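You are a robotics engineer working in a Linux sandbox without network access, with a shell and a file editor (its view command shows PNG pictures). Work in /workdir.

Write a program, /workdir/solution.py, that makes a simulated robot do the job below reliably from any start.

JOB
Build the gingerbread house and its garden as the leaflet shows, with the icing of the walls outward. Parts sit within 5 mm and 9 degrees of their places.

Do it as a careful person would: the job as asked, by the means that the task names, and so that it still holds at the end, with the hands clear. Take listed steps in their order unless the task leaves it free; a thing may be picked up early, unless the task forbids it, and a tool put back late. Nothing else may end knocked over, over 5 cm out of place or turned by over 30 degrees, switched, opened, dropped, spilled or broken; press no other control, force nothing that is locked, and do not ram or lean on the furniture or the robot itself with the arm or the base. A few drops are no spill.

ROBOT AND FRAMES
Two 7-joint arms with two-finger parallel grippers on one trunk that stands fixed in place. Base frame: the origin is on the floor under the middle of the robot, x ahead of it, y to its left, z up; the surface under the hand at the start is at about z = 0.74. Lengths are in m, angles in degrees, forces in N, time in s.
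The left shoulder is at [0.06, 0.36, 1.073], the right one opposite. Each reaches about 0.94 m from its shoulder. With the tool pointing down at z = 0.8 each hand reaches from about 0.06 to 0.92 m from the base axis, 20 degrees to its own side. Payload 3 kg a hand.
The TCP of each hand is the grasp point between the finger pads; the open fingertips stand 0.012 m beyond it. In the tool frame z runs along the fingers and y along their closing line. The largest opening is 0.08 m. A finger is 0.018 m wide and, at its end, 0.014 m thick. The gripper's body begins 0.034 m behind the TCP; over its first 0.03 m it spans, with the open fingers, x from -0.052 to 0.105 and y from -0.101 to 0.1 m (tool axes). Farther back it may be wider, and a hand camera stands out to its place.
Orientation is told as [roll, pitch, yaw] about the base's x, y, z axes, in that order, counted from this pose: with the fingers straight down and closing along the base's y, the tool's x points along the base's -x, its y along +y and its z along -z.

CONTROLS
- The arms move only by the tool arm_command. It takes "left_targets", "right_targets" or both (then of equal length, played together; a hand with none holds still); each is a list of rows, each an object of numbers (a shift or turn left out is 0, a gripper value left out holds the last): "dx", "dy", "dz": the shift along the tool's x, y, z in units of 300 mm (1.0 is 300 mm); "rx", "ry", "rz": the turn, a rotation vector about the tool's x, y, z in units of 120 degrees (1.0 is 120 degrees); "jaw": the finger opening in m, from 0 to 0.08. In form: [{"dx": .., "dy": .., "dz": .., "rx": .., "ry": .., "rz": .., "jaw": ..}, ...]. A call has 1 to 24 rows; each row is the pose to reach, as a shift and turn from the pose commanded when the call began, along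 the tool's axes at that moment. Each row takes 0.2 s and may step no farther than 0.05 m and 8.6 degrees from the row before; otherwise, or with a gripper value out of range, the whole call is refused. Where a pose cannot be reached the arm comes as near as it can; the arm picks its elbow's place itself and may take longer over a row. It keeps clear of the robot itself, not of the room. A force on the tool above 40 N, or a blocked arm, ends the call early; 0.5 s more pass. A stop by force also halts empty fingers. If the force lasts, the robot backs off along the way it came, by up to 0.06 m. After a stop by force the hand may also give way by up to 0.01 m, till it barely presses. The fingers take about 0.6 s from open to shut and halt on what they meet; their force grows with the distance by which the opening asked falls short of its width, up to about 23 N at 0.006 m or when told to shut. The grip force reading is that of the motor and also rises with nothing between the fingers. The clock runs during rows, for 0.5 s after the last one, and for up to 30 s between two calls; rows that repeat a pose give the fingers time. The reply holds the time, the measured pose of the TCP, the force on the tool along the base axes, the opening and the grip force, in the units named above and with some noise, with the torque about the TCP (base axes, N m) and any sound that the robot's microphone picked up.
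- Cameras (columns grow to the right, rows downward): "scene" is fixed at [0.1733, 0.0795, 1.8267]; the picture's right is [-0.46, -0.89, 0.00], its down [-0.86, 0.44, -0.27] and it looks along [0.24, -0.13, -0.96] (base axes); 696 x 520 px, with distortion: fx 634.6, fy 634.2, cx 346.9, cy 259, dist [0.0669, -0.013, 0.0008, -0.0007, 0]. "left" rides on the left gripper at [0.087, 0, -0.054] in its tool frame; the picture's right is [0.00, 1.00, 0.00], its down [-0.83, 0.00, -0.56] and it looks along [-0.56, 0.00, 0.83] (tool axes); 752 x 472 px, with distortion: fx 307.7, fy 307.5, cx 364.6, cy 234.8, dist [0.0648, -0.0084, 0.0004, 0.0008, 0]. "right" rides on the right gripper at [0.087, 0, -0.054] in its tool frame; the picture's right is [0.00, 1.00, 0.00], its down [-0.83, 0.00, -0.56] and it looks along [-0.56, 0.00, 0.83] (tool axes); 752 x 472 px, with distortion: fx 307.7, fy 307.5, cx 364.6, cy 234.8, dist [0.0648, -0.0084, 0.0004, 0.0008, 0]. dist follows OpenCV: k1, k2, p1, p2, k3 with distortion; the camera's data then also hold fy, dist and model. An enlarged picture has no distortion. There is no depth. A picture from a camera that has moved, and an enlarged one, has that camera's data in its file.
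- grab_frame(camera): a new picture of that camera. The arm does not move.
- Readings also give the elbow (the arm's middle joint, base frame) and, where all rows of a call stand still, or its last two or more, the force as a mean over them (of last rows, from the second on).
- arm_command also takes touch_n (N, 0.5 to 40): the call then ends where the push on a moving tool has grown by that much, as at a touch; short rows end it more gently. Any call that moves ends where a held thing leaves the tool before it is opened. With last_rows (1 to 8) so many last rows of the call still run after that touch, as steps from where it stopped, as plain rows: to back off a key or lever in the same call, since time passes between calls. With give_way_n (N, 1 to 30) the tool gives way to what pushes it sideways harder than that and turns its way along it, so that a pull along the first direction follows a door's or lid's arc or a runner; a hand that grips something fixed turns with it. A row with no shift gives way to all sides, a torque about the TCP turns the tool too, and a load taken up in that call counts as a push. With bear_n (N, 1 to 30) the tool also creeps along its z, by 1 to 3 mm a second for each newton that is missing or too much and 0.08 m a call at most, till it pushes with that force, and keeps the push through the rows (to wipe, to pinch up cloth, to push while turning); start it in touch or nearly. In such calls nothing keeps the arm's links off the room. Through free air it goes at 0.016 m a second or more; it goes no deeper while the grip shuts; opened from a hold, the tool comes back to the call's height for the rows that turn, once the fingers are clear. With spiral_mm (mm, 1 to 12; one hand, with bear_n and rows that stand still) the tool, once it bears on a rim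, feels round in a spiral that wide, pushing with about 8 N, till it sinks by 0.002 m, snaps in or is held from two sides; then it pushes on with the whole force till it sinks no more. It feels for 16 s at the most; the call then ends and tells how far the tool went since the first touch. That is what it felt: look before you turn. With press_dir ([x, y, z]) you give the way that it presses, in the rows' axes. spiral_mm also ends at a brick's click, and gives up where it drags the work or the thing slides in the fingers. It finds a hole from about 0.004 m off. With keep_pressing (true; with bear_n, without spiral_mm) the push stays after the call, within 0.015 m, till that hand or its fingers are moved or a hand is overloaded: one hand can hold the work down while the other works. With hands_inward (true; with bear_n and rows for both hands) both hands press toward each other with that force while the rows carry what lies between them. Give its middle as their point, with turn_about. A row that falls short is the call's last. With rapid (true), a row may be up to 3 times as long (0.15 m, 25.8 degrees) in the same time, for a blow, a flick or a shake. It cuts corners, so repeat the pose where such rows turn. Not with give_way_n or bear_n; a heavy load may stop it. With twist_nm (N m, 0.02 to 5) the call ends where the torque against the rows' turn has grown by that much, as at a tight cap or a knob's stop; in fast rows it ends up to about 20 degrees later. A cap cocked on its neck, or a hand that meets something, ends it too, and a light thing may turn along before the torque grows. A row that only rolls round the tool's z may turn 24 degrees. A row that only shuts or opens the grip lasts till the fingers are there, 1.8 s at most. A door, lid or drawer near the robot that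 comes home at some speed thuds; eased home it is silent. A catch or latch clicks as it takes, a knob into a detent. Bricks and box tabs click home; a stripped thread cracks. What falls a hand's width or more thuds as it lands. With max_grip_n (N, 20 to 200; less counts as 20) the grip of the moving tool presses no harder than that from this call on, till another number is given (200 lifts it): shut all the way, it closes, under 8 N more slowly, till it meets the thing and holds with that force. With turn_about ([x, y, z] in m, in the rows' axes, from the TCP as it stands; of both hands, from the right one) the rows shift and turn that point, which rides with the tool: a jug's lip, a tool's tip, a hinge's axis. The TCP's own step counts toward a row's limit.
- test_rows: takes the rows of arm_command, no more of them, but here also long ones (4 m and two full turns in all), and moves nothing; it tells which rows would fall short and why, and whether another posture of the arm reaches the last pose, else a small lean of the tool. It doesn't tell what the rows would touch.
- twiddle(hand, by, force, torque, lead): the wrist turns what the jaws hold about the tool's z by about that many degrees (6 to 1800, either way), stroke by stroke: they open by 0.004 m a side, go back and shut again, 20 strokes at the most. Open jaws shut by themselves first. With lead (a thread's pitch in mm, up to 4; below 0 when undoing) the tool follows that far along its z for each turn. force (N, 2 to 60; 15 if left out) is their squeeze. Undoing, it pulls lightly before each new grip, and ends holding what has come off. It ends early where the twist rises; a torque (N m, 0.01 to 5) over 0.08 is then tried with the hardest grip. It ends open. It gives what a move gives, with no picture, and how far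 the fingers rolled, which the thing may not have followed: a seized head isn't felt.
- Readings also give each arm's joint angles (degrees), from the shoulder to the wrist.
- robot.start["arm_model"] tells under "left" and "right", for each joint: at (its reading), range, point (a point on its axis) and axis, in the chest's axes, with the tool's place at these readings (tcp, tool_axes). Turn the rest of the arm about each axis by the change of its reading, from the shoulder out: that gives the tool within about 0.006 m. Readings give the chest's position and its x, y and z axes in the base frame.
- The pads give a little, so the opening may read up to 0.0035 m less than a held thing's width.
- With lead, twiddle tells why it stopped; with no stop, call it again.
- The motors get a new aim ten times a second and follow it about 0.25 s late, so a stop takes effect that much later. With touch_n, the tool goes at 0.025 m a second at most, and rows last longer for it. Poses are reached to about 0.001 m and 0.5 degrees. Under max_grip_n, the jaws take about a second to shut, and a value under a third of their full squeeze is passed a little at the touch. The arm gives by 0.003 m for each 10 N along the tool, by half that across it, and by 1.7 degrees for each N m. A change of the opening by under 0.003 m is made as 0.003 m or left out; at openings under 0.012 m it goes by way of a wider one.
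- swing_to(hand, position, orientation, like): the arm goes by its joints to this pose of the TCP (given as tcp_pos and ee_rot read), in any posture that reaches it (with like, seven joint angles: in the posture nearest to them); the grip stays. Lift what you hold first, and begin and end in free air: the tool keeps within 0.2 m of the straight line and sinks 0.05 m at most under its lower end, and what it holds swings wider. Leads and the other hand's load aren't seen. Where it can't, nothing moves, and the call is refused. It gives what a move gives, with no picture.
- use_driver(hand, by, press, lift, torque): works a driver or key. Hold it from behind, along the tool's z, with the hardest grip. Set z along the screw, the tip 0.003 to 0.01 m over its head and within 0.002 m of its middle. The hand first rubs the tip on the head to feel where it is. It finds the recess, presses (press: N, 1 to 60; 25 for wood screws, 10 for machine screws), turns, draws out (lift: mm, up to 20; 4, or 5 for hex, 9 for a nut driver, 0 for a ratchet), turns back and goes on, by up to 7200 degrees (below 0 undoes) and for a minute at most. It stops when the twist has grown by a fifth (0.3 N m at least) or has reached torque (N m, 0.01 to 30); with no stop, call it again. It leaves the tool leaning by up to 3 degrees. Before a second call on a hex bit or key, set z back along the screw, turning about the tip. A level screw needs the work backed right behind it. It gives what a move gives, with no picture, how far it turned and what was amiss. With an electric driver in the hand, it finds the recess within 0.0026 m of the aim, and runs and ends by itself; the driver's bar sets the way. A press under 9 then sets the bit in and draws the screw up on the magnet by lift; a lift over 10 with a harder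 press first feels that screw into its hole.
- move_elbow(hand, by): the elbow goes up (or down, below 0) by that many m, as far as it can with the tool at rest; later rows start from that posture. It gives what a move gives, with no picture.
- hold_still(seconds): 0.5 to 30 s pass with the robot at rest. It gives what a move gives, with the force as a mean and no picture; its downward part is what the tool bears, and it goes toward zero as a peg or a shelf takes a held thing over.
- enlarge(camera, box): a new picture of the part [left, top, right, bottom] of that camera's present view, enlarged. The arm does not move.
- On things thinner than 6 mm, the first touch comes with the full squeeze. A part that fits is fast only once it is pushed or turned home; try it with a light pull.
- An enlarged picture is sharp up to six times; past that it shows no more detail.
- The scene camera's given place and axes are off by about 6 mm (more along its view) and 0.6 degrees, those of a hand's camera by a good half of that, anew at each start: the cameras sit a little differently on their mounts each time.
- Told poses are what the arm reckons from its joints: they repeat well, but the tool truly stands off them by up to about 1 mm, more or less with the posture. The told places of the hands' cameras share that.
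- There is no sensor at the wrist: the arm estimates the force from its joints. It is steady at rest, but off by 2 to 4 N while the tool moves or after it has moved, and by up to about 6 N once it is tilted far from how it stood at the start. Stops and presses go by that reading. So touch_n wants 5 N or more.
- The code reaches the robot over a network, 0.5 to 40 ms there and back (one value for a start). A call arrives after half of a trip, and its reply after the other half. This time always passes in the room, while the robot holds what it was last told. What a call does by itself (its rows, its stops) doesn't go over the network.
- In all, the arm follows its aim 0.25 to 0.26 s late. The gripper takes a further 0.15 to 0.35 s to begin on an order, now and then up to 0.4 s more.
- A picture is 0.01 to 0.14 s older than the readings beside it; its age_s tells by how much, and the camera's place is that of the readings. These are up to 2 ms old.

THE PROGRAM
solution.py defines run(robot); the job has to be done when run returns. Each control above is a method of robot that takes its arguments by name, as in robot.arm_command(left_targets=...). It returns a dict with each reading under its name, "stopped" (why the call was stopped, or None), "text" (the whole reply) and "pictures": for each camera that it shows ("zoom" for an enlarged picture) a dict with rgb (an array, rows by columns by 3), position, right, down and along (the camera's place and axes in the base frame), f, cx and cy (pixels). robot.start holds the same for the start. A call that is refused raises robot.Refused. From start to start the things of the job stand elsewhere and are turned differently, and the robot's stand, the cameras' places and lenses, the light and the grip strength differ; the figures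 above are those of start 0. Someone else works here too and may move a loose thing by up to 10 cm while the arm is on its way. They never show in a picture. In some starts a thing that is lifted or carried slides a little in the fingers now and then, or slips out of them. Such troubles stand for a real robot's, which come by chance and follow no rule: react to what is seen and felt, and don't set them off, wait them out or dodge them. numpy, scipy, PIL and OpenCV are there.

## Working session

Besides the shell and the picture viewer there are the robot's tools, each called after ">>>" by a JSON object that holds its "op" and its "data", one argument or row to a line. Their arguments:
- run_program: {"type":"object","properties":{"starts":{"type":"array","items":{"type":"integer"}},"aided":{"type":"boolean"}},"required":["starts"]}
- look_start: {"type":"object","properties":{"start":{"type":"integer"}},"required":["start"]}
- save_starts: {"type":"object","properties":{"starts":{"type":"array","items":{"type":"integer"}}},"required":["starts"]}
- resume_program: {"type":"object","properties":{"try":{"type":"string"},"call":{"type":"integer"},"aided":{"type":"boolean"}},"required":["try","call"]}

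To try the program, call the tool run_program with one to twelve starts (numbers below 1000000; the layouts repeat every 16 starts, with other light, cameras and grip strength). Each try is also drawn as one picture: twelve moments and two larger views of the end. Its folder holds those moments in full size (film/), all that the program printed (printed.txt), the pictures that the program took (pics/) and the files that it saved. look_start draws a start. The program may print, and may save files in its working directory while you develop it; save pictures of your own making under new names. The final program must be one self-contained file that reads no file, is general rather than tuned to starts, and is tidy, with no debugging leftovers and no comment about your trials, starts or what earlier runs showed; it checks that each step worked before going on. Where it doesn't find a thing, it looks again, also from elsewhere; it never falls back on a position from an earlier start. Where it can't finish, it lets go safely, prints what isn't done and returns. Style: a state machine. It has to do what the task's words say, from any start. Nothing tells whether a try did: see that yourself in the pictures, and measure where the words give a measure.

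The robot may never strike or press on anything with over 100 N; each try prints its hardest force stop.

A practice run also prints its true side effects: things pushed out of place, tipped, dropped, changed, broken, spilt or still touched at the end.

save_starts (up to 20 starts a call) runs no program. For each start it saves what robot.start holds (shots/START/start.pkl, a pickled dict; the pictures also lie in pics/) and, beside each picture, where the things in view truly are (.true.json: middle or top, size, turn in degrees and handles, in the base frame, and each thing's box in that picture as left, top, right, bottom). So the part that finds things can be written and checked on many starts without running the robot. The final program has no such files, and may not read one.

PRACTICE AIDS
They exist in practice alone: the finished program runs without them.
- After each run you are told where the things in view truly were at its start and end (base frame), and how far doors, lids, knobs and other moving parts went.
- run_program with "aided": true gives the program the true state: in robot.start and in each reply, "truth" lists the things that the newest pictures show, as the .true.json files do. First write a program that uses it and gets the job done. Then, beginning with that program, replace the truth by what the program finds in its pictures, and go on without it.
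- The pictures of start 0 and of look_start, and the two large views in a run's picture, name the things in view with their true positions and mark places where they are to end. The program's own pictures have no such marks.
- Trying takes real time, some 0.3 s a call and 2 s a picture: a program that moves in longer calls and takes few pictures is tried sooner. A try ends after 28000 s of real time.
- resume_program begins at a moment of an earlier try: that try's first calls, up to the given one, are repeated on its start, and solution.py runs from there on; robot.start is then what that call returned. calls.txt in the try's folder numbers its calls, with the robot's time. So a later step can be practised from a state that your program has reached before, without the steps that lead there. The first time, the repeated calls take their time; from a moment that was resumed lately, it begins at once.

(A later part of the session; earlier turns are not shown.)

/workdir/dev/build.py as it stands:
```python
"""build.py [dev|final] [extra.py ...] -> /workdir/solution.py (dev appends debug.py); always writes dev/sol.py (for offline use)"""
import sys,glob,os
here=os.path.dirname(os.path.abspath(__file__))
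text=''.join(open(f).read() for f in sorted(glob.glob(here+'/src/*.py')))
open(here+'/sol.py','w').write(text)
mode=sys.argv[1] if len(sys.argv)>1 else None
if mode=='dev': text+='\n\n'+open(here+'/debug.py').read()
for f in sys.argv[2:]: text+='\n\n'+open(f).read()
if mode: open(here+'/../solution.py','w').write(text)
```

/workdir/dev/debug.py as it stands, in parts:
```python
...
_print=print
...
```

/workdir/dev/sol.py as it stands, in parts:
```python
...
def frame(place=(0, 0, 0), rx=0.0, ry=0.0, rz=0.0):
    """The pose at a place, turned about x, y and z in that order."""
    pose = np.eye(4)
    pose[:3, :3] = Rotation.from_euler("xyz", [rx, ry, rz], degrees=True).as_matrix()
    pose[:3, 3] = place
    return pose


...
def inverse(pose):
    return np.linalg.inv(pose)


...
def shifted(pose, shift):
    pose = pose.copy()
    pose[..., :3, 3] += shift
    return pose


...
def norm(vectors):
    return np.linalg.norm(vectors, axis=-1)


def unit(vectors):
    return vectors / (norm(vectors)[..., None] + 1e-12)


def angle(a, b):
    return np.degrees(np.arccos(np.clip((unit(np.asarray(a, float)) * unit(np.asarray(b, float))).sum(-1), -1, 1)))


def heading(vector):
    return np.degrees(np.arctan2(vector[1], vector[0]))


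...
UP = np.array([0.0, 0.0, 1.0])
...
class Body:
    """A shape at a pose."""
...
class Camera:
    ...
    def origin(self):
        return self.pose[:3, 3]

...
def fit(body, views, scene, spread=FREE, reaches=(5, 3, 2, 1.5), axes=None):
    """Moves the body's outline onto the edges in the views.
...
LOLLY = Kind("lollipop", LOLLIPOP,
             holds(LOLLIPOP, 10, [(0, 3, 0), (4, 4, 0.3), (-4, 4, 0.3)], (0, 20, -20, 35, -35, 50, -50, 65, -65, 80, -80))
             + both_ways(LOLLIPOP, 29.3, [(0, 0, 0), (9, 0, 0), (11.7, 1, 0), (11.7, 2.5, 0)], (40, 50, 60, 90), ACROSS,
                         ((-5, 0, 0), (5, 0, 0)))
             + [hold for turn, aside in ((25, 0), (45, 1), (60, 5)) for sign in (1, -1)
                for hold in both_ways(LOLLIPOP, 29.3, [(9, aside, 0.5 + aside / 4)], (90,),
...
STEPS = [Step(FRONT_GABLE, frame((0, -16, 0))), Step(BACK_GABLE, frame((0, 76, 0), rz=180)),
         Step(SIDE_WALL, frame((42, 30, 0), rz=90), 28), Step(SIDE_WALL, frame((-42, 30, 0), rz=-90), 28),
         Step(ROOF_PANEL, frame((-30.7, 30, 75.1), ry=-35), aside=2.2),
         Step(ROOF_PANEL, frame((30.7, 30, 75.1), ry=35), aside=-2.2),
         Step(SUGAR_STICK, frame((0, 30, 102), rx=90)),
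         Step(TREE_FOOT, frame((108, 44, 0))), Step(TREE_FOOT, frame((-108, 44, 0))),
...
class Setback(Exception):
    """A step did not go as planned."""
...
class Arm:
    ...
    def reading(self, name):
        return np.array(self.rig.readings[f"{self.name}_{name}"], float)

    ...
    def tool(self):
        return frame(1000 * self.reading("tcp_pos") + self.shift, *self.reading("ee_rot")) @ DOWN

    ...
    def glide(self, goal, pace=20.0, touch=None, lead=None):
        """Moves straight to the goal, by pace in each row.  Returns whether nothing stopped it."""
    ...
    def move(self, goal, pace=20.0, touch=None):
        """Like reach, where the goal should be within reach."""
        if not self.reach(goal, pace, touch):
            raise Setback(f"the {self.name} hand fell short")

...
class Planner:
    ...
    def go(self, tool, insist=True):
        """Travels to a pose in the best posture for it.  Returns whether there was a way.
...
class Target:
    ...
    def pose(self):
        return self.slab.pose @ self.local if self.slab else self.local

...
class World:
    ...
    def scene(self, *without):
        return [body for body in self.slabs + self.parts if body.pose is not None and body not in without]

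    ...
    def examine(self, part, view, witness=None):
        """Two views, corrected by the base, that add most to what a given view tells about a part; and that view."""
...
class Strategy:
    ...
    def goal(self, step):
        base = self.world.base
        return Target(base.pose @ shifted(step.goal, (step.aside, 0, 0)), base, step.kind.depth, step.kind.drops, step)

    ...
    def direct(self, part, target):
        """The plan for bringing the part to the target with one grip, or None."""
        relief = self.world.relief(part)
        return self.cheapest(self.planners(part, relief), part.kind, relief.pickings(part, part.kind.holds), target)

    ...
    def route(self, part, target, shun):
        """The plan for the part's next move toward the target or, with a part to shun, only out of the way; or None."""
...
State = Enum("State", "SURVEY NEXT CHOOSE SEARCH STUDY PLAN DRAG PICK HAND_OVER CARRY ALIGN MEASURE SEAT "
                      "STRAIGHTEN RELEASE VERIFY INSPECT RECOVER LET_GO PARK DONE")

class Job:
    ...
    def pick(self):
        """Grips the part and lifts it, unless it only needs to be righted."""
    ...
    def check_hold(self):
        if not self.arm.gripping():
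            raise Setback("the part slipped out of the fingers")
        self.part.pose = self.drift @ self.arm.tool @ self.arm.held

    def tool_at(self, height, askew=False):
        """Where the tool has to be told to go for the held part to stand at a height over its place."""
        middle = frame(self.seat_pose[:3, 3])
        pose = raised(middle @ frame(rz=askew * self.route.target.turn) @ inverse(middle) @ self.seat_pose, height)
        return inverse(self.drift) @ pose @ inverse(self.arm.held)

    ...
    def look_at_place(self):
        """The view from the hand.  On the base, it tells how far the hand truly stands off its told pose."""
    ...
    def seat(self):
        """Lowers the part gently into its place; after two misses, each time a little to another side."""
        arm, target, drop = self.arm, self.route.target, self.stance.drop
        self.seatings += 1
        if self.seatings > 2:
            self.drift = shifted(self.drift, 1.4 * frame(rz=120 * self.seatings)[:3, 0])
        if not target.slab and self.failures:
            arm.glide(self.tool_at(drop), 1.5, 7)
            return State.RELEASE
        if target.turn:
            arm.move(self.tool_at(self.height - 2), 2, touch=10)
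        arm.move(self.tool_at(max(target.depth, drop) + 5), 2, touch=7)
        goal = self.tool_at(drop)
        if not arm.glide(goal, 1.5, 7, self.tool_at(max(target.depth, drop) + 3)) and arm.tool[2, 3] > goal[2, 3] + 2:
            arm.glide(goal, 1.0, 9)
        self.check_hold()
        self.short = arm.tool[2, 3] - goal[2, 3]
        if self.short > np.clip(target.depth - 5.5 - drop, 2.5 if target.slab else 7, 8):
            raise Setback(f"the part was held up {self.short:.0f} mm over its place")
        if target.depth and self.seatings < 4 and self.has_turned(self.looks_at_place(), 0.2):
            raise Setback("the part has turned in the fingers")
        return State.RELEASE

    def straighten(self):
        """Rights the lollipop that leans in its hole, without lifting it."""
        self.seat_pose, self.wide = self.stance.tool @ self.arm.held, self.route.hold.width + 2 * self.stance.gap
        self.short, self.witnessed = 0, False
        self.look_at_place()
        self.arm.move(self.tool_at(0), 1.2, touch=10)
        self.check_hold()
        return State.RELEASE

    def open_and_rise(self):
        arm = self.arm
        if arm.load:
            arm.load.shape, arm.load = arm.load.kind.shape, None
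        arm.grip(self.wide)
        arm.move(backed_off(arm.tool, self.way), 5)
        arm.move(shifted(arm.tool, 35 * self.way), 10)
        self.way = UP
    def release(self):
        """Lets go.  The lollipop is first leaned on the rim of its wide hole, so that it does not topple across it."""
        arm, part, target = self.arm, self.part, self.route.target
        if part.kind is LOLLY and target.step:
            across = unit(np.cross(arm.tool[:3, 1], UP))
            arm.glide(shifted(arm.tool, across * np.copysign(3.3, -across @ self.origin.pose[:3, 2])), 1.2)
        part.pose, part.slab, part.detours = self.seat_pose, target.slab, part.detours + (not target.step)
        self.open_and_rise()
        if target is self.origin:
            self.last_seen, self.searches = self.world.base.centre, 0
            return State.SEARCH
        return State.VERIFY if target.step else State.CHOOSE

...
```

View /workdir/pics/a.png

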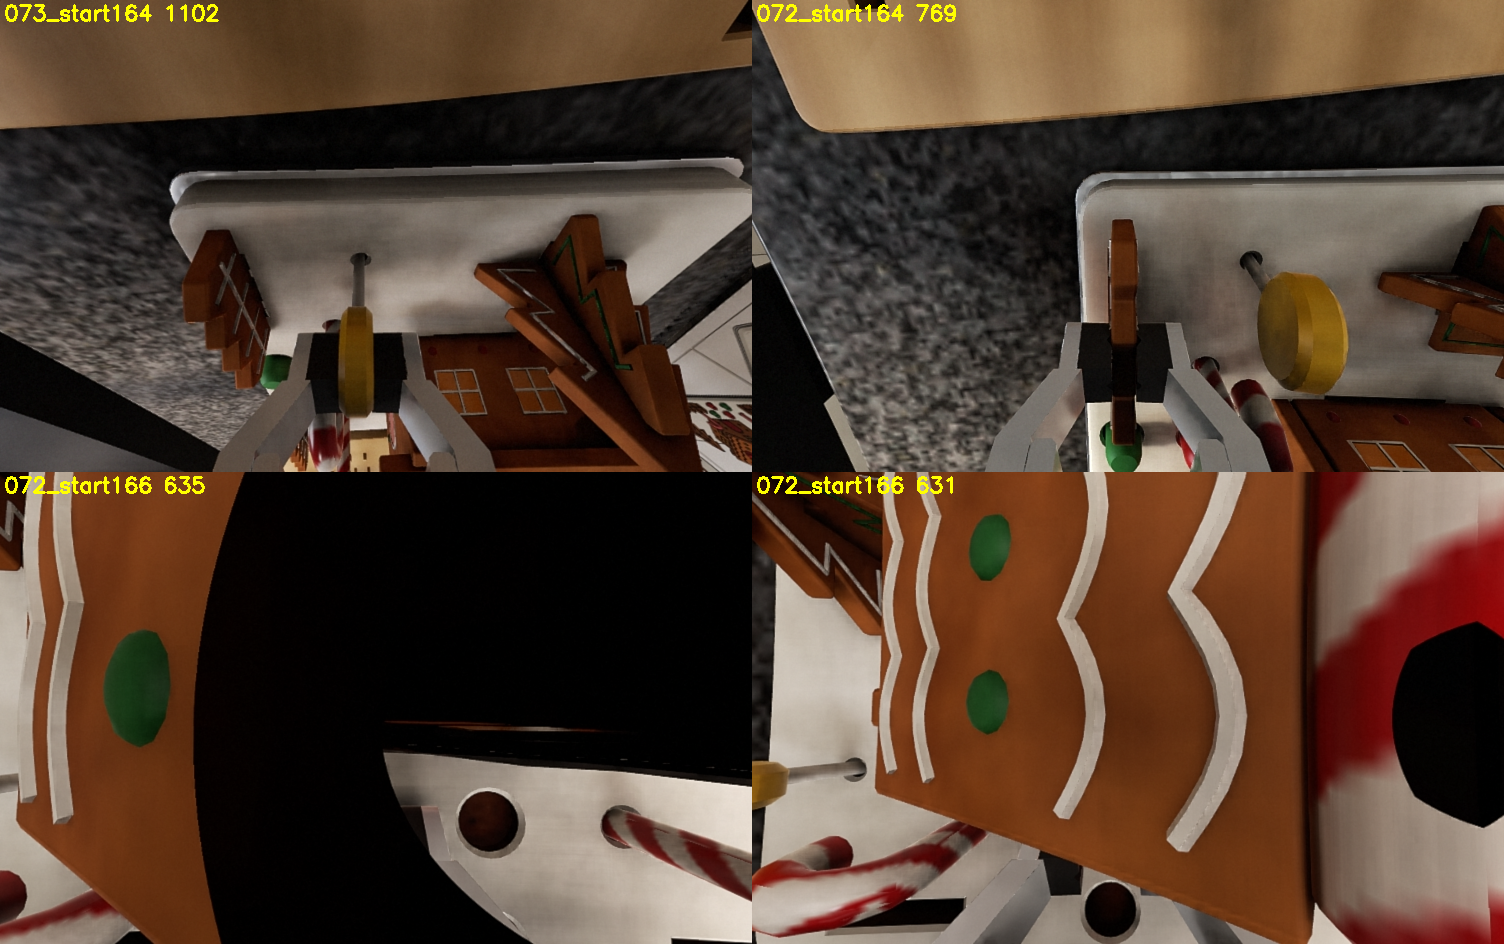

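```bash
cd /workdir/dev && cat > b_lol.py <<'E'
def test(j,robot):
    w=j.world; part=[p for p in w.parts if p.kind is LOLLY][0]; step=STEPS[11]; rng=np.random.default_rng(1)
    j.step=step; j.part=j.needed=part; part.step=None
    def state():
        P=inverse(w.base.pose)@part.pose; return P[:2,3]-(-116,-38), angle(P[:3,2],UP)
    def observe():
        views=w.examine(part,None); part.pose=w.base.pose@step.goal
        f=fit(part,views,w.scene(part),(0.7,0.7,1,6,6,10),axes=part.mouth); f=fit(Body(part.shape,f.pose),views,w.scene(part),(0.5,0.5,1,3,3,5),axes=part.mouth)
        part.pose=f.pose; return f.quality
    def straighten(v):
        arm=j.arm; j.seat_pose,j.wide=j.stance.tool@arm.held,j.route.hold.width+2*j.stance.gap
        j.base_checked=True
        if v!='spoil': j.look_at_place()
        lean=j.origin.pose[:3,2]; across=unit(np.cross(arm.tool[:3,1],UP)); across=across*np.sign(-across@lean)
        way,h,lead={'P':(-unit(lean*(1,1,0)),1.0,0),'R':(across,1.0,2.5),'S':(across,0.2,4),
                    'spoil':(frame(rz=rng.uniform(0,360))[:3,0],5.8,-6.5)}[v]
        mid=frame(j.seat_pose[:3,3],rz=heading(way)); keep=j.seat_pose
        j.seat_pose=mid@frame((h,0,-0.4),ry=-lead)@inverse(mid)@keep
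        arm.glide(j.tool_at(0),1.2,touch=10); f=arm.reading('wrist_force')
        part.pose=j.seat_pose; j.open_and_rise(); return f
    observe(); k=0; V=['P','R','S']
    for n in range(46):
        h0,a0=state(); v='spoil' if norm(h0)<3.5 else V[k%len(V)]; k+=v!='spoil'
        for a in w.arms: a.mishaps=[]
        j.route=j.strategy.direct(part,j.strategy.goal(step)); s=j.pick()
        if s is State.STUDY: _print('gone'); return
        if s is not State.STRAIGHTEN:
            v='lifted-'+v; j.base_checked=True
            while s is not State.RELEASE: s=getattr(j,s.name.lower())()
            j.release(); f=0
        else: f=straighten(v)
        part.slab=w.base; q=observe(); h,a=state()
        _print(v,j.arm.name[0],'from',h0,'to',h,f'|{norm(h):.1f}| {a:.0f}deg q{q:.2f}',f)
        if q<0.3: return
E
python mk.py 072_start164 b_lol.py && python build.py dev x_state.py
```

```text
(no output)
```

>>> {"op": "resume_program", "data": {
  "try": "072_start164",
  "call": 981
}}

```text
start 164: the program ran to its end; ended at 3020 s after 1002 calls; force stops 0; side effects: none; picture: runs/074_start164/film.png
truly, at the start (base frame, m): iced house base middle [0.487, 0.037, 0.75], turned -94.0 degrees; back gable middle [0.555, 0.367, 0.798], turned -90.0 degrees; front gable middle [0.5, 0.283, 0.798], turned -90.0 degrees; side wall middle [0.445, 0.378, 0.781], turned -90.0 degrees; side wall middle [0.445, 0.272, 0.781], turned -90.0 degrees; lower tree half middle [0.39, 0.378, 0.783], turned -90.0 degrees; gingerbread fence middle [0.335, 0.378, 0.767], turned -90.0 degrees; lower tree half middle [0.39, 0.272, 0.783], turned -90.0 degrees; gingerbread fence middle [0.335, 0.272, 0.767], turned -90.0 degrees; upper tree half middle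 [0.555, 0.255, 0.782], turned -90.0 degrees; roof panel middle [0.517, -0.213, 0.769], turned -90.0 degrees; candy cane middle [0.379, -0.198, 0.782], turned -90.0 degrees; upper tree half middle [0.5, 0.395, 0.782], turned -90.0 degrees; roof panel middle [0.581, -0.334, 0.769], turned 12.0 degrees; candy cane middle [0.379, -0.334, 0.782], turned -90.0 degrees; sugar stick middle [0.427, -0.265, 0.765], turned -90.0 degrees
truly, at the end (base frame, m): iced house base middle [0.487, 0.036, 0.75], turned -94.0 degrees; back gable middle [0.563, 0.031, 0.8], turned 86.0 degrees; front gable middle [0.471, 0.038, 0.8], turned -94.0 degrees; side wall middle [0.52, 0.076, 0.783], turned 176.0 degrees; side wall middle [0.514, -0.007, 0.783], turned -4.0 degrees; lower tree half middle [0.538, 0.14, 0.785], turned 86.0 degrees; gingerbread fence middle [0.404, 0.14, 0.769], turned -94.0 degrees; lower tree half middle [0.523, -0.074, 0.785], turned -94.0 degrees; gingerbread fence middle [0.391, -0.055, 0.769], turned -94.0 degrees; roof panel middle [0.514, -0.002, 0.844], turned -94.0 degrees; candy cane middle [0.433, -0.036, 0.784], turned -83.0 degrees; upper tree half middle [0.538, 0.141, 0.798], turned 176.0 degrees; roof panel middle [0.519, 0.071, 0.844], turned 86.0 degrees; candy cane middle [0.439, 0.116, 0.784], turned 93.0 degrees; red gumdrop middle [0.396, 0.023, 0.764], turned -94.0 degrees; green gumdrop middle [0.434, 0.02, 0.764], turned -96.0 degrees
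3.7  0.3]
S l from [-1.1  4.5] to [7.  2.4] |7.4| 9deg q0.85 [-0.3 -3.3  5.9]
P l from [7.  2.4] to [-6.   0.7] |6.0| 8deg q0.87 [1.3 1.8 0.6]
R l from [-6.   0.7] to [-3.8  5.5] |6.7| 6deg q0.87 [0.1 5.2 0.3]
S l from [-3.8  5.5] to [-0.7  1.4] |1.6| 0deg q0.80 [1.3 6.5 2.5]
spoil l from [-0.7  1.4] to [-10.6  -2.4] |10.9| 13deg q0.81 [-1.   2.8  2.8]
lifted-P l from [-10.6  -2.4] to [1.  1.1] |1.5| 1deg q0.87 0
spoil l from [1.  1.1] to [-2.5 -5.5] |6.0| 4deg q0.81 [1.4 0.7 2.4]
R l from [-2.5 -5.5] to [-4.8  4.5] |6.6| 8deg q0.88 [1.  3.4 4.9]
S l from [-4.8  4.5] to [1.5 2. ] |2.5| 3deg q0.83 [2.1 6.2 0.8]
spoil l from [1.5 2. ] to [-10.1   2.8] |10.5| 13deg q0.78 [0.  2.1 0.1]
P l from [-10.1   2.8] to [ 0.8 -0.2] |0.9| 1deg q0.80 [1.4 4.2 0.2]
spoil l from [ 0.8 -0.2] to [-11.9   3.7] |12.4| 16deg q0.85 [0.4 5.5 0. ]
lifted-R l from [-11.9   3.7] to [ 0.6 -0.1] |0.6| 0deg q0.90 0
spoil l from [ 0.6 -0.1] to [-6.2 -1.8] |6.5| 9deg q0.88 [-0.3  2.1  2.2]
lifted-S l from [-6.2 -1.8] to [1.1 1. ] |1.4| 1deg q0.86 0
spoil l from [1.1 1. ] to [-1.1 -6.8] |6.9| 10deg q0.81 [2.1 0.1 0.4]
P l from [-1.1 -6.8] to [0.1 2.6] |2.6| 0deg q0.88 [-3.2  4.4  0.3]
spoil l from [0.1 2.6] to [0.5 7.1] |7.1| 6deg q0.90 [ 0.4  2.2 -0.4]
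R l from [0.5 7.1] to [-0.6  0.2] |0.6| 1deg q0.80 [ 2.2  2.8 -0.1]
spoil l from [-0.6  0.2] to [-1.  -4.3] |4.4| 6deg q0.82 [2.6 3.7 0.8]
S l from [-1.  -4.3] to [ 7.1 -1.7] |7.3| 8deg q0.91 [-2.8 -5.   3.5]
P l from [ 7.1 -1.7] to [-2.   0.2] |2.0| 2deg q0.84 [-1.5 -1.9  3.2]
spoil l from [-2.   0.2] to [0.4 7. ] |7.0| 6deg q0.88 [-1.1  0.2 -1.9]
R l from [0.4 7. ] to [1.4 1.6] |2.1| 2deg q0.79 [0.  6.3 1. ]
spoil l from [1.4 1.6] to [-6.5  7.4] |9.9| 11deg q0.82 [-1.3  1.7  0.8]
S l from [-6.5  7.4] to [-1.3 -0.7] |1.5| 2deg q0.75 [ 1.4  6.4 -0.8]
spoil l from [-1.3 -0.7] to [-13.  -0.] |13.0| 16deg q0.59 [-0.7  4.2  0.1]
lifted-P l from [-13.  -0.] to [ 1.1 -0.5] |1.2| 1deg q0.84 0
spoil l from [ 1.1 -0.5] to [ 4.4 -6.3] |7.6| 8deg q0.89 [0.4 0.9 3.9]
R l from [ 4.4 -6.3] to [ 0.6 -0.6] |0.8| 1deg q0.85 [-1.1 -2.1  3.6]
spoil l from [ 0.6 -0.6] to [-2.8  7. ] |7.5| 6deg q0.87 [-2.3 -1.9 -1.4]
S l from [-2.8  7. ] to [-7.  -0.1] |7.0| 9deg q0.84 [ 2.9  2.7 -0.2]
P l from [-7.  -0.1] to [-6.1  2.4] |6.5| 8deg q0.78 [ 0.1  3.5 -0.5]
R l from [-6.1  2.4] to [-1.2  0.5] |1.3| 1deg q0.80 [-0.1  7.1 -0.8]
spoil l from [-1.2  0.5] to [-1.7 -5.5] |5.8| 5deg q0.77 [ 2.   1.1 -0.2]
S l from [-1.7 -5.5] to [4.4 5.4] |7.0| 8deg q0.88 [0.2 4.2 4.1]
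```

```bash
cd /workdir; grep -v "^spoil" runs/074_start164/printed.txt | sort -s -k1,1 | cut -c1-110; grep -c "STOP" runs/074_start164/log.txt; grep -E "STOP|SOUND" runs/074_start164/log.txt | cut -c1-150 | head
```

```text
P l from [5.2 1.4] to [-2.9  0.4] |2.9| 4deg q0.83 [-0.1  3.9  2.6]
P l from [-0.4 -4.5] to [-1.2 -0.6] |1.4| 2deg q0.77 [-1.7  4.3  4.3]
P l from [7.  2.4] to [-6.   0.7] |6.0| 8deg q0.87 [1.3 1.8 0.6]
P l from [-10.1   2.8] to [ 0.8 -0.2] |0.9| 1deg q0.80 [1.4 4.2 0.2]
P l from [-1.1 -6.8] to [0.1 2.6] |2.6| 0deg q0.88 [-3.2  4.4  0.3]
P l from [ 7.1 -1.7] to [-2.   0.2] |2.0| 2deg q0.84 [-1.5 -1.9  3.2]
P l from [-7.  -0.1] to [-6.1  2.4] |6.5| 8deg q0.78 [ 0.1  3.5 -0.5]
R l from [3.2 5.9] to [2.2 0.8] |2.4| 3deg q0.82 [ 2.2 -0.7 -0.7]
R l from [-0.4 -5.1] to [-0.2 -1.6] |1.6| 1deg q0.84 [-2.   4.8  4.9]
R l from [-6.   0.7] to [-3.8  5.5] |6.7| 6deg q0.87 [0.1 5.2 0.3]
R l from [-2.5 -5.5] to [-4.8  4.5] |6.6| 8deg q0.88 [1.  3.4 4.9]
R l from [0.5 7.1] to [-0.6  0.2] |0.6| 1deg q0.80 [ 2.2  2.8 -0.1]
R l from [0.4 7. ] to [1.4 1.6] |2.1| 2deg q0.79 [0.  6.3 1. ]
R l from [ 4.4 -6.3] to [ 0.6 -0.6] |0.8| 1deg q0.85 [-1.1 -2.1  3.6]
R l from [-6.1  2.4] to [-1.2  0.5] |1.3| 1deg q0.80 [-0.1  7.1 -0.8]
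S l from [2.7 5.9] to [-2.3 -1.4] |2.7| 3deg q0.86 [ 1.9  2.2 -0.4]
S l from [-1.1  4.5] to [7.  2.4] |7.4| 9deg q0.85 [-0.3 -3.3  5.9]
S l from [-3.8  5.5] to [-0.7  1.4] |1.6| 0deg q0.80 [1.3 6.5 2.5]
S l from [-4.8  4.5] to [1.5 2. ] |2.5| 3deg q0.83 [2.1 6.2 0.8]
S l from [-1.  -4.3] to [ 7.1 -1.7] |7.3| 8deg q0.91 [-2.8 -5.   3.5]
S l from [-6.5  7.4] to [-1.3 -0.7] |1.5| 2deg q0.75 [ 1.4  6.4 -0.8]
S l from [-2.8  7. ] to [-7.  -0.1] |7.0| 9deg q0.84 [ 2.9  2.7 -0.2]
S l from [-1.7 -5.5] to [4.4 5.4] |7.0| 8deg q0.88 [0.2 4.2 4.1]
lifted-P l from [-10.6  -2.4] to [1.  1.1] |1.5| 1deg q0.87 0
lifted-P l from [-13.  -0.] to [ 1.1 -0.5] |1.2| 1deg q0.84 0
lifted-R l from [-11.9   3.7] to [ 0.6 -0.1] |0.6| 0deg q0.90 0
lifted-S l from [-6.2 -1.8] to [1.1 1. ] |1.4| 1deg q0.86 0
0
```

```bash
cd /workdir && rm -rf dev/src_bak18 && cp -r dev/src dev/src_bak18 && python - <<'E'
p='dev/src/70_job.py'; s=open(p).read()
def rep(a,b):
    global s
    assert s.count(a)==1,a
    s=s.replace(a,b)
rep('"STRAIGHTEN RELEASE VERIFY','"STEADY STRAIGHTEN RELEASE VERIFY')
rep('''            raise Setback("the part has turned in the fingers")
        return State.RELEASE

    def straighten(self):
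        """Rights the lollipop that leans in its hole, without lifting it."""
''','''            raise Setback("the part has turned in the fingers")
        return State.STEADY if self.part.kind is LOLLY and target.step else State.RELEASE

    def steady(self):
        """Stands the lollipop against the wall of its wide hole, so that it does not topple across it.

        Held by its rim, it swivels in the fingers; then its foot is first levered over to that wall.
        """
        tool = self.arm.tool
        across = unit(np.cross(tool[:3, 1], UP))
        across *= np.copysign(1, -across @ self.origin.pose[:3, 2])
        for shift in (-3.3, 0.9) if self.route.hold.width > 20 else (3.3,):
            self.arm.glide(shifted(tool, shift * across), 1.2)
        self.check_hold()
        return State.RELEASE

    def straighten(self):
        """Rights the lollipop that leans in its hole, against that wall at which its foot already stands."""
''')
rep('''        self.arm.move(self.tool_at(0), 1.2, touch=10)
''','''        self.arm.move(shifted(self.tool_at(-0.4), -unit(self.origin.pose[:3, 2] * (1, 1, 0))), 1.2, touch=10)
''')
rep('''        """Lets go.  The lollipop is first leaned on the rim of its wide hole, so that it does not topple across it."""
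        arm, part, target = self.arm, self.part, self.route.target
        if part.kind is LOLLY and target.step:
            across = unit(np.cross(arm.tool[:3, 1], UP))
            arm.glide(shifted(arm.tool, across * np.copysign(3.3, -across @ self.origin.pose[:3, 2])), 1.2)
''','''        """Lets go and takes the hand clear."""
        part, target = self.part, self.route.target
''')
open(p,'w').write(s)
E
grep -n "def unit" -A4 dev/src/10_geometry.py; grep -n "def shifted" -A6 dev/src/10_geometry.py; diff dev/src_bak18/70_job.py dev/src/70_job.py | head -60; python dev/build.py dev; python -m pyflakes dev/sol.py 2>&1 | head
```

```text
74:def unit(vectors):
75-    return vectors / (norm(vectors)[..., None] + 1e-12)
76-
77-
78-def angle(a, b):
60:def shifted(pose, shift):
61-    pose = pose.copy()
62-    pose[..., :3, 3] += shift
63-    return pose
64-
65-
66-def raised(pose, height):
6c6
<                       "STRAIGHTEN RELEASE VERIFY INSPECT RECOVER LET_GO PARK DONE")
---
>                       "STEADY STRAIGHTEN RELEASE VERIFY INSPECT RECOVER LET_GO PARK DONE")
391a392,404
>         return State.STEADY if self.part.kind is LOLLY and target.step else State.RELEASE
> 
>     def steady(self):
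>         """Stands the lollipop against the wall of its wide hole, so that it does not topple across it.
> 
>         Held by its rim, it swivels in the fingers; then its foot is first levered over to that wall.
>         """
>         tool = self.arm.tool
>         across = unit(np.cross(tool[:3, 1], UP))
>         across *= np.copysign(1, -across @ self.origin.pose[:3, 2])
>         for shift in (-3.3, 0.9) if self.route.hold.width > 20 else (3.3,):
>             self.arm.glide(shifted(tool, shift * across), 1.2)
>         self.check_hold()
395c408
<         """Rights the lollipop that leans in its hole, without lifting it."""
---
>         """Rights the lollipop that leans in its hole, against that wall at which its foot already stands."""
399c412
<         self.arm.move(self.tool_at(0), 1.2, touch=10)
---
>         self.arm.move(shifted(self.tool_at(-0.4), -unit(self.origin.pose[:3, 2] * (1, 1, 0))), 1.2, touch=10)
413,417c426,427
<         """Lets go.  The lollipop is first leaned on the rim of its wide hole, so that it does not topple across it."""
<         arm, part, target = self.arm, self.part, self.route.target
<         if part.kind is LOLLY and target.step:
<             across = unit(np.cross(arm.tool[:3, 1], UP))
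<             arm.glide(shifted(arm.tool, across * np.copysign(3.3, -across @ self.origin.pose[:3, 2])), 1.2)
---
>         """Lets go and takes the hand clear."""
>         part, target = self.part, self.route.target
python3.13: No module named pyflakes
```

>>> {"op": "run_program", "data": {
  "starts": [172,173,174,175,176,177,178,179]
}}

```text
start 172: the program ran to its end; ended at 1654 s after 993 calls; force stops 0; side effects: none; picture: runs/075_start172/film.png
truly, at the start (base frame, m): iced house base middle [0.615, -0.01, 0.75], turned -85.0 degrees; back gable middle [0.687, 0.32, 0.798], turned -91.0 degrees; front gable middle [0.631, 0.237, 0.798], turned -91.0 degrees; side wall middle [0.577, 0.332, 0.781], turned -91.0 degrees; side wall middle [0.576, 0.226, 0.781], turned -91.0 degrees; lower tree half middle [0.522, 0.333, 0.783], turned -91.0 degrees; gingerbread fence middle [0.467, 0.333, 0.767], turned -91.0 degrees; lower tree half middle [0.521, 0.227, 0.783], turned -91.0 degrees; gingerbread fence middle [0.466, 0.227, 0.767], turned -91.0 degrees; upper tree half middle [0.686, 0.208, 0.782], turned -91.0 degrees; roof panel middle [0.648, -0.351, 0.769], turned 4.0 degrees; candy cane middle [0.529, -0.248, 0.782], turned -90.0 degrees; upper tree half middle [0.632, 0.349, 0.782], turned -91.0 degrees; roof panel middle [0.747, -0.378, 0.767], turned 5.0 degrees; candy cane middle [0.529, -0.384, 0.782], turned -90.0 degrees; sugar stick middle [0.577, -0.315, 0.765], turned -90.0 degrees
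truly, at the end (base frame, m): iced house base middle [0.615, -0.01, 0.75], turned -85.0 degrees; back gable middle [0.69, -0.004, 0.8], turned 94.0 degrees; front gable middle [0.598, -0.011, 0.8], turned -86.0 degrees; lower tree half middle [0.65, 0.101, 0.785], turned 94.0 degrees; gingerbread fence middle [0.517, 0.08, 0.769], turned -86.0 degrees; lower tree half middle [0.667, -0.114, 0.785], turned -86.0 degrees; gingerbread fence middle [0.533, -0.115, 0.769], turned -86.0 degrees; upper tree half middle [0.666, -0.115, 0.798], turned -176.0 degrees; roof panel middle [0.641, 0.029, 0.844], turned 94.0 degrees; candy cane middle [0.569, -0.09, 0.784], turned -85.0 degrees; upper tree half middle [0.65, 0.1, 0.798], turned 5.0 degrees; roof panel middle [0.648, -0.044, 0.844], turned 94.0 degrees; candy cane middle [0.558, 0.061, 0.784], turned 91.0 degrees; sugar stick middle [0.646, -0.008, 0.861], turned 4.0 degrees; red gumdrop middle [0.526, -0.039, 0.764], turned 42.0 degrees; green gumdrop middle [0.563, -0.035, 0.765], turned 67.0 degrees

start 173: the program ran to its end; ended at 1601 s after 969 calls; force stops 0; side effects: none; picture: runs/075_start173/film.png
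truly, at the start (base frame, m): iced house base middle [0.565, 0.08, 0.75], turned -90.0 degrees; back gable middle [0.648, 0.416, 0.798], turned -96.0 degrees; front gable middle [0.584, 0.338, 0.798], turned -96.0 degrees; side wall middle [0.539, 0.438, 0.781], turned -96.0 degrees; side wall middle [0.529, 0.332, 0.781], turned -96.0 degrees; lower tree half middle [0.485, 0.443, 0.783], turned -96.0 degrees; gingerbread fence middle [0.43, 0.449, 0.767], turned -96.0 degrees; lower tree half middle [0.474, 0.338, 0.783], turned -96.0 degrees; gingerbread fence middle [0.419, 0.344, 0.767], turned -96.0 degrees; upper tree half middle [0.636, 0.304, 0.782], turned -96.0 degrees; roof panel middle [0.597, -0.147, 0.769], turned 90.0 degrees; candy cane middle [0.459, -0.154, 0.782], turned -92.0 degrees; upper tree half middle [0.596, 0.449, 0.782], turned -96.0 degrees; roof panel middle [0.614, -0.295, 0.769], turned 0.0 degrees; candy cane middle [0.455, -0.29, 0.782], turned -92.0 degrees; sugar stick middle [0.505, -0.222, 0.765], turned -92.0 degrees
truly, at the end (base frame, m): iced house base middle [0.565, 0.08, 0.75], turned -90.0 degrees; back gable middle [0.641, 0.08, 0.8], turned 90.0 degrees; front gable middle [0.548, 0.08, 0.8], turned -90.0 degrees; side wall middle [0.594, 0.123, 0.783], turned -180.0 degrees; side wall middle [0.594, 0.038, 0.783], turned 0.0 degrees; lower tree half middle [0.609, 0.188, 0.785], turned 90.0 degrees; gingerbread fence middle [0.475, 0.178, 0.769], turned -90.0 degrees; lower tree half middle [0.608, -0.028, 0.785], turned -90.0 degrees; gingerbread fence middle [0.475, -0.018, 0.769], turned -90.0 degrees; upper tree half middle [0.608, -0.028, 0.798], turned -180.0 degrees; roof panel middle [0.594, 0.117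, 0.844], turned 90.0 degrees; candy cane middle [0.513, 0.156, 0.784], turned 90.0 degrees; upper tree half middle [0.609, 0.188, 0.798], turned 0.0 degrees; roof panel middle [0.594, 0.043, 0.844], turned 90.0 degrees; candy cane middle [0.513, 0.004, 0.784], turned -90.0 degrees; sugar stick middle [0.595, 0.08, 0.861], turned 0.0 degrees

start 174: the program ran to its end; ended at 2036 s after 1248 calls; force stops 0; side effects: none; picture: runs/075_start174/film.png
truly, at the start (base frame, m): iced house base middle [0.478, -0.105, 0.75], turned -88.0 degrees; back gable middle [0.555, 0.217, 0.798], turned -90.0 degrees; front gable middle [0.5, 0.133, 0.798], turned -90.0 degrees; side wall middle [0.445, 0.228, 0.781], turned -90.0 degrees; side wall middle [0.445, 0.122, 0.781], turned -90.0 degrees; lower tree half middle [0.39, 0.228, 0.783], turned -90.0 degrees; gingerbread fence middle [0.335, 0.228, 0.767], turned -90.0 degrees; lower tree half middle [0.39, 0.122, 0.783], turned -90.0 degrees; gingerbread fence middle [0.335, 0.122, 0.767], turned -90.0 degrees; upper tree half middle [0.555, 0.105, 0.782], turned -90.0 degrees; roof panel middle [0.491, -0.369, 0.769], turned -89.0 degrees; candy cane middle [0.353, -0.357, 0.782], turned -89.0 degrees; upper tree half middle [0.5, 0.245, 0.782], turned -90.0 degrees; roof panel middle [0.577, -0.481, 0.767], turned -97.0 degrees; candy cane middle [0.355, -0.493, 0.782], turned -89.0 degrees; sugar stick middle [0.402, -0.423, 0.765], turned -89.0 degrees
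truly, at the end (base frame, m): iced house base middle [0.478, -0.104, 0.75], turned -88.0 degrees; back gable middle [0.554, -0.102, 0.8], turned 92.0 degrees; front gable middle [0.461, -0.104, 0.8], turned -88.0 degrees; side wall middle [0.507, -0.061, 0.783], turned -178.0 degrees; side wall middle [0.509, -0.145, 0.783], turned 2.0 degrees; lower tree half middle [0.519, 0.005, 0.785], turned -88.0 degrees; gingerbread fence middle [0.385, -0.009, 0.769], turned -88.0 degrees; lower tree half middle [0.525, -0.211, 0.785], turned -88.0 degrees; gingerbread fence middle [0.391, -0.204, 0.769], turned -88.0 degrees; upper tree half middle [0.524, -0.212, 0.798], turned -178.0 degrees; roof panel middle [0.507, -0.14, 0.844], turned -88.0 degrees; candy cane middle [0.428, -0.182, 0.784], turned -90.0 degrees; upper tree half middle [0.518, 0.005, 0.798], turned -178.0 degrees; roof panel middle [0.506, -0.066, 0.844], turned -88.0 degrees; candy cane middle [0.424, -0.03, 0.784], turned 91.0 degrees; sugar stick middle [0.509, -0.103, 0.861], turned 2.0 degrees

start 175: the program ran to its end; ended at 1662 s after 1030 calls; force stops 0; side effects: none; picture: runs/075_start175/film.png
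truly, at the start (base frame, m): iced house base middle [0.533, 0.035, 0.75], turned -95.0 degrees; back gable middle [0.599, 0.363, 0.798], turned -92.0 degrees; front gable middle [0.541, 0.281, 0.798], turned -92.0 degrees; side wall middle [0.489, 0.377, 0.781], turned -92.0 degrees; side wall middle [0.486, 0.271, 0.781], turned -92.0 degrees; lower tree half middle [0.434, 0.379, 0.783], turned -92.0 degrees; gingerbread fence middle [0.379, 0.381, 0.767], turned -92.0 degrees; lower tree half middle [0.431, 0.273, 0.783], turned -92.0 degrees; gingerbread fence middle [0.376, 0.275, 0.767], turned -92.0 degrees; upper tree half middle [0.596, 0.251, 0.782], turned -92.0 degrees; roof panel middle [0.571, -0.234, 0.769], turned -95.0 degrees; candy cane middle [0.434, -0.207, 0.782], turned -95.0 degrees; upper tree half middle [0.545, 0.393, 0.782], turned -92.0 degrees; roof panel middle [0.561, -0.338, 0.769], turned -95.0 degrees; candy cane middle [0.422, -0.343, 0.782], turned -95.0 degrees; sugar stick middle [0.476, -0.278, 0.765], turned -95.0 degrees
truly, at the end (base frame, m): iced house base middle [0.533, 0.035, 0.75], turned -95.0 degrees; back gable middle [0.609, 0.029, 0.8], turned 85.0 degrees; front gable middle [0.516, 0.037, 0.8], turned -95.0 degrees; side wall middle [0.566, 0.075, 0.783], turned 175.0 degrees; side wall middle [0.559, -0.01, 0.783], turned -5.0 degrees; lower tree half middle [0.586, 0.139, 0.785], turned 85.0 degrees; gingerbread fence middle [0.451, 0.14, 0.769], turned -95.0 degrees; lower tree half middle [0.567, -0.076, 0.785], turned -95.0 degrees; gingerbread fence middle [0.435, -0.056, 0.769], turned -95.0 degrees; upper tree half middle [0.567, -0.076, 0.798], turned 175.0 degrees; roof panel middle [0.565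, 0.07, 0.844], turned -95.0 degrees; candy cane middle [0.475, -0.036, 0.784], turned -95.0 degrees; upper tree half middle [0.586, 0.14, 0.798], turned -5.0 degrees; roof panel middle [0.559, -0.003, 0.844], turned -95.0 degrees; candy cane middle [0.487, 0.115, 0.784], turned 85.0 degrees; sugar stick middle [0.564, 0.033, 0.861], turned -5.0 degrees

start 176: the program ran to its end; ended at 1287 s after 774 calls; force stops 0; side effects: none; picture: runs/075_start176/film.png
truly, at the start (base frame, m): iced house base middle [0.47, -0.006, 0.75], turned -88.0 degrees; back gable middle [0.596, 0.32, 0.798], turned -91.0 degrees; front gable middle [0.54, 0.236, 0.798], turned -91.0 degrees; side wall middle [0.486, 0.332, 0.781], turned -91.0 degrees; side wall middle [0.485, 0.226, 0.781], turned -91.0 degrees; lower tree half middle [0.431, 0.332, 0.783], turned -91.0 degrees; gingerbread fence middle [0.376, 0.333, 0.767], turned -91.0 degrees; lower tree half middle [0.43, 0.226, 0.783], turned -91.0 degrees; gingerbread fence middle [0.375, 0.227, 0.767], turned -91.0 degrees; upper tree half middle [0.595, 0.208, 0.782], turned -91.0 degrees; roof panel middle [0.567, -0.263, 0.769], turned -90.0 degrees; candy cane middle [0.429, -0.249, 0.782], turned -90.0 degrees; upper tree half middle [0.541, 0.348, 0.782], turned -91.0 degrees; roof panel middle [0.599, -0.389, 0.769], turned 169.0 degrees; candy cane middle [0.429, -0.385, 0.782], turned -90.0 degrees; sugar stick middle [0.47, -0.175, 0.747], turned 4.0 degrees
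truly, at the end (base frame, m): iced house base middle [0.47, -0.006, 0.75], turned -88.0 degrees; back gable middle [0.546, -0.003, 0.8], turned 92.0 degrees; front gable middle [0.453, -0.007, 0.8], turned -88.0 degrees; side wall middle [0.502, -0.046, 0.783], turned 2.0 degrees; lower tree half middle [0.51, 0.103, 0.785], turned 93.0 degrees; gingerbread fence middle [0.377, 0.089, 0.769], turned -88.0 degrees; lower tree half middle [0.519, -0.112, 0.785], turned -88.0 degrees; gingerbread fence middle [0.384, -0.108, 0.769], turned -88.0 degrees; upper tree half middle [0.51, 0.104, 0.798], turned 3.0 degrees; roof panel middle [0.498, 0.032, 0.844], turned -88.0 degrees; candy cane middle [0.421, -0.083, 0.784], turned -87.0 degrees; upper tree half middle [0.519, -0.112, 0.798], turned -178.0 degrees; roof panel middle [0.501, -0.041, 0.844], turned -88.0 degrees; candy cane middle [0.415, 0.068, 0.784], turned 93.0 degrees; sugar stick middle [0.5, -0.005, 0.861], turned -178.0 degrees; red gumdrop middle [0.417, 0.012, 0.764], turned -2.0 degrees

start 177: the program ran to its end; ended at 1907 s after 1151 calls; force stops 0; side effects: none; picture: runs/075_start177/film.png
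truly, at the start (base frame, m): iced house base middle [0.439, 0.036, 0.75], turned -96.0 degrees; back gable middle [0.555, 0.367, 0.798], turned -90.0 degrees; front gable middle [0.5, 0.283, 0.798], turned -90.0 degrees; side wall middle [0.445, 0.378, 0.781], turned -90.0 degrees; side wall middle [0.445, 0.272, 0.781], turned -90.0 degrees; lower tree half middle [0.39, 0.378, 0.783], turned -90.0 degrees; gingerbread fence middle [0.335, 0.378, 0.767], turned -90.0 degrees; lower tree half middle [0.39, 0.272, 0.783], turned -90.0 degrees; gingerbread fence middle [0.335, 0.272, 0.767], turned -90.0 degrees; upper tree half middle [0.555, 0.255, 0.782], turned -90.0 degrees; roof panel middle [0.52, -0.216, 0.769], turned -110.0 degrees; candy cane middle [0.371, -0.204, 0.782], turned -92.0 degrees; upper tree half middle [0.5, 0.395, 0.782], turned -90.0 degrees; roof panel middle [0.505, -0.326, 0.769], turned -92.0 degrees; candy cane middle [0.367, -0.34, 0.782], turned -91.0 degrees; sugar stick middle [0.417, -0.272, 0.765], turned -92.0 degrees
truly, at the end (base frame, m): iced house base middle [0.439, 0.036, 0.75], turned -96.0 degrees; back gable middle [0.514, 0.028, 0.8], turned 84.0 degrees; front gable middle [0.423, 0.038, 0.8], turned -96.0 degrees; side wall middle [0.473, 0.074, 0.783], turned 174.0 degrees; lower tree half middle [0.494, 0.139, 0.785], turned -96.0 degrees; gingerbread fence middle [0.36, 0.142, 0.769], turned -96.0 degrees; lower tree half middle [0.472, -0.075, 0.785], turned -96.0 degrees; gingerbread fence middle [0.339, -0.051, 0.769], turned -96.0 degrees; upper tree half middle [0.495, 0.139, 0.798], turned -5.0 degrees; roof panel middle [0.472, 0.07, 0.844], turned -96.0 degrees; candy cane middle [0.395, 0.117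, 0.784], turned 83.0 degrees; upper tree half middle [0.471, -0.076, 0.798], turned 174.0 degrees; roof panel middle [0.464, -0.003, 0.844], turned 84.0 degrees; candy cane middle [0.38, -0.034, 0.784], turned -95.0 degrees; sugar stick middle [0.468, 0.033, 0.861], turned 174.0 degrees; red gumdrop middle [0.39, 0.062, 0.764], turned 0.0 degrees

start 178: the program ran to its end; ended at 1372 s after 844 calls; force stops 0; side effects: none; picture: runs/075_start178/film.png
truly, at the start (base frame, m): iced house base middle [0.565, -0.07, 0.75], turned -90.0 degrees; back gable middle [0.667, 0.257, 0.798], turned -92.0 degrees; front gable middle [0.609, 0.175, 0.798], turned -92.0 degrees; side wall middle [0.557, 0.271, 0.781], turned -92.0 degrees; side wall middle [0.554, 0.166, 0.781], turned -92.0 degrees; lower tree half middle [0.502, 0.273, 0.783], turned -92.0 degrees; gingerbread fence middle [0.447, 0.275, 0.767], turned -92.0 degrees; lower tree half middle [0.499, 0.167, 0.783], turned -92.0 degrees; gingerbread fence middle [0.444, 0.169, 0.767], turned -92.0 degrees; upper tree half middle [0.663, 0.145, 0.782], turned -92.0 degrees; roof panel middle [0.61, -0.32, 0.769], turned -91.0 degrees; candy cane middle [0.472, -0.303, 0.782], turned -91.0 degrees; upper tree half middle [0.612, 0.287, 0.782], turned -92.0 degrees; roof panel middle [0.608, -0.424, 0.769], turned -91.0 degrees; candy cane middle [0.469, -0.439, 0.782], turned -91.0 degrees; sugar stick middle [0.519, -0.37, 0.765], turned -91.0 degrees
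truly, at the end (base frame, m): iced house base middle [0.565, -0.07, 0.75], turned -90.0 degrees; back gable middle [0.642, -0.07, 0.8], turned 90.0 degrees; front gable middle [0.549, -0.069, 0.8], turned -90.0 degrees; side wall middle [0.596, -0.027, 0.783], turned -180.0 degrees; side wall middle [0.595, -0.111, 0.783], turned 0.0 degrees; lower tree half middle [0.61, 0.039, 0.785], turned -90.0 degrees; gingerbread fence middle [0.474, 0.029, 0.769], turned -90.0 degrees; lower tree half middle [0.609, -0.178, 0.785], turned -90.0 degrees; gingerbread fence middle [0.475, -0.168, 0.769], turned -90.0 degrees; upper tree half middle [0.609, -0.178, 0.798], turned -180.0 degrees; roof panel middle [0.595, -0.033, 0.844], turned -90.0 degrees; candy cane middle [0.513, -0.145, 0.784], turned -90.0 degrees; upper tree half middle [0.61, 0.038, 0.798], turned 180.0 degrees; roof panel middle [0.594, -0.106, 0.844], turned -90.0 degrees; candy cane middle [0.513, 0.005, 0.784], turned 90.0 degrees; sugar stick middle [0.595, -0.069, 0.861], turned 0.0 degrees

start 179: the program ran to its end; ended at 1443 s after 886 calls; force stops 0; side effects: none; picture: runs/075_start179/film.png
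truly, at the start (base frame, m): iced house base middle [0.483, -0.002, 0.75], turned -90.0 degrees; back gable middle [0.555, 0.317, 0.798], turned -90.0 degrees; front gable middle [0.5, 0.233, 0.798], turned -90.0 degrees; side wall middle [0.445, 0.328, 0.781], turned -90.0 degrees; side wall middle [0.445, 0.222, 0.781], turned -90.0 degrees; lower tree half middle [0.39, 0.328, 0.783], turned -90.0 degrees; gingerbread fence middle [0.335, 0.328, 0.767], turned -90.0 degrees; lower tree half middle [0.39, 0.222, 0.783], turned -90.0 degrees; gingerbread fence middle [0.335, 0.222, 0.767], turned -90.0 degrees; upper tree half middle [0.555, 0.205, 0.782], turned -90.0 degrees; roof panel middle [0.529, -0.273, 0.769], turned -92.0 degrees; candy cane middle [0.392, -0.255, 0.782], turned -92.0 degrees; upper tree half middle [0.5, 0.345, 0.782], turned -90.0 degrees; roof panel middle [0.565, -0.396, 0.769], turned -95.0 degrees; candy cane middle [0.388, -0.39, 0.782], turned -91.0 degrees; sugar stick middle [0.438, -0.322, 0.765], turned -92.0 degrees
truly, at the end (base frame, m): iced house base middle [0.483, -0.002, 0.75], turned -90.0 degrees; back gable middle [0.559, -0.002, 0.8], turned 90.0 degrees; front gable middle [0.467, -0.002, 0.8], turned -90.0 degrees; side wall middle [0.513, 0.04, 0.783], turned -179.0 degrees; lower tree half middle [0.526, 0.107, 0.785], turned 91.0 degrees; gingerbread fence middle [0.392, 0.095, 0.769], turned -90.0 degrees; lower tree half middle [0.528, -0.11, 0.785], turned -90.0 degrees; gingerbread fence middle [0.394, -0.101, 0.769], turned -90.0 degrees; upper tree half middle [0.527, -0.11, 0.798], turned -180.0 degrees; roof panel middle [0.513, -0.039, 0.844], turned -90.0 degrees; candy cane middle [0.432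, -0.078, 0.784], turned -89.0 degrees; upper tree half middle [0.526, 0.107, 0.798], turned -179.0 degrees; roof panel middle [0.512, 0.035, 0.844], turned -90.0 degrees; candy cane middle [0.43, 0.073, 0.784], turned 90.0 degrees; sugar stick middle [0.514, -0.002, 0.861], turned -180.0 degrees; red gumdrop middle [0.394, -0.025, 0.764], turned -174.0 degrees
```

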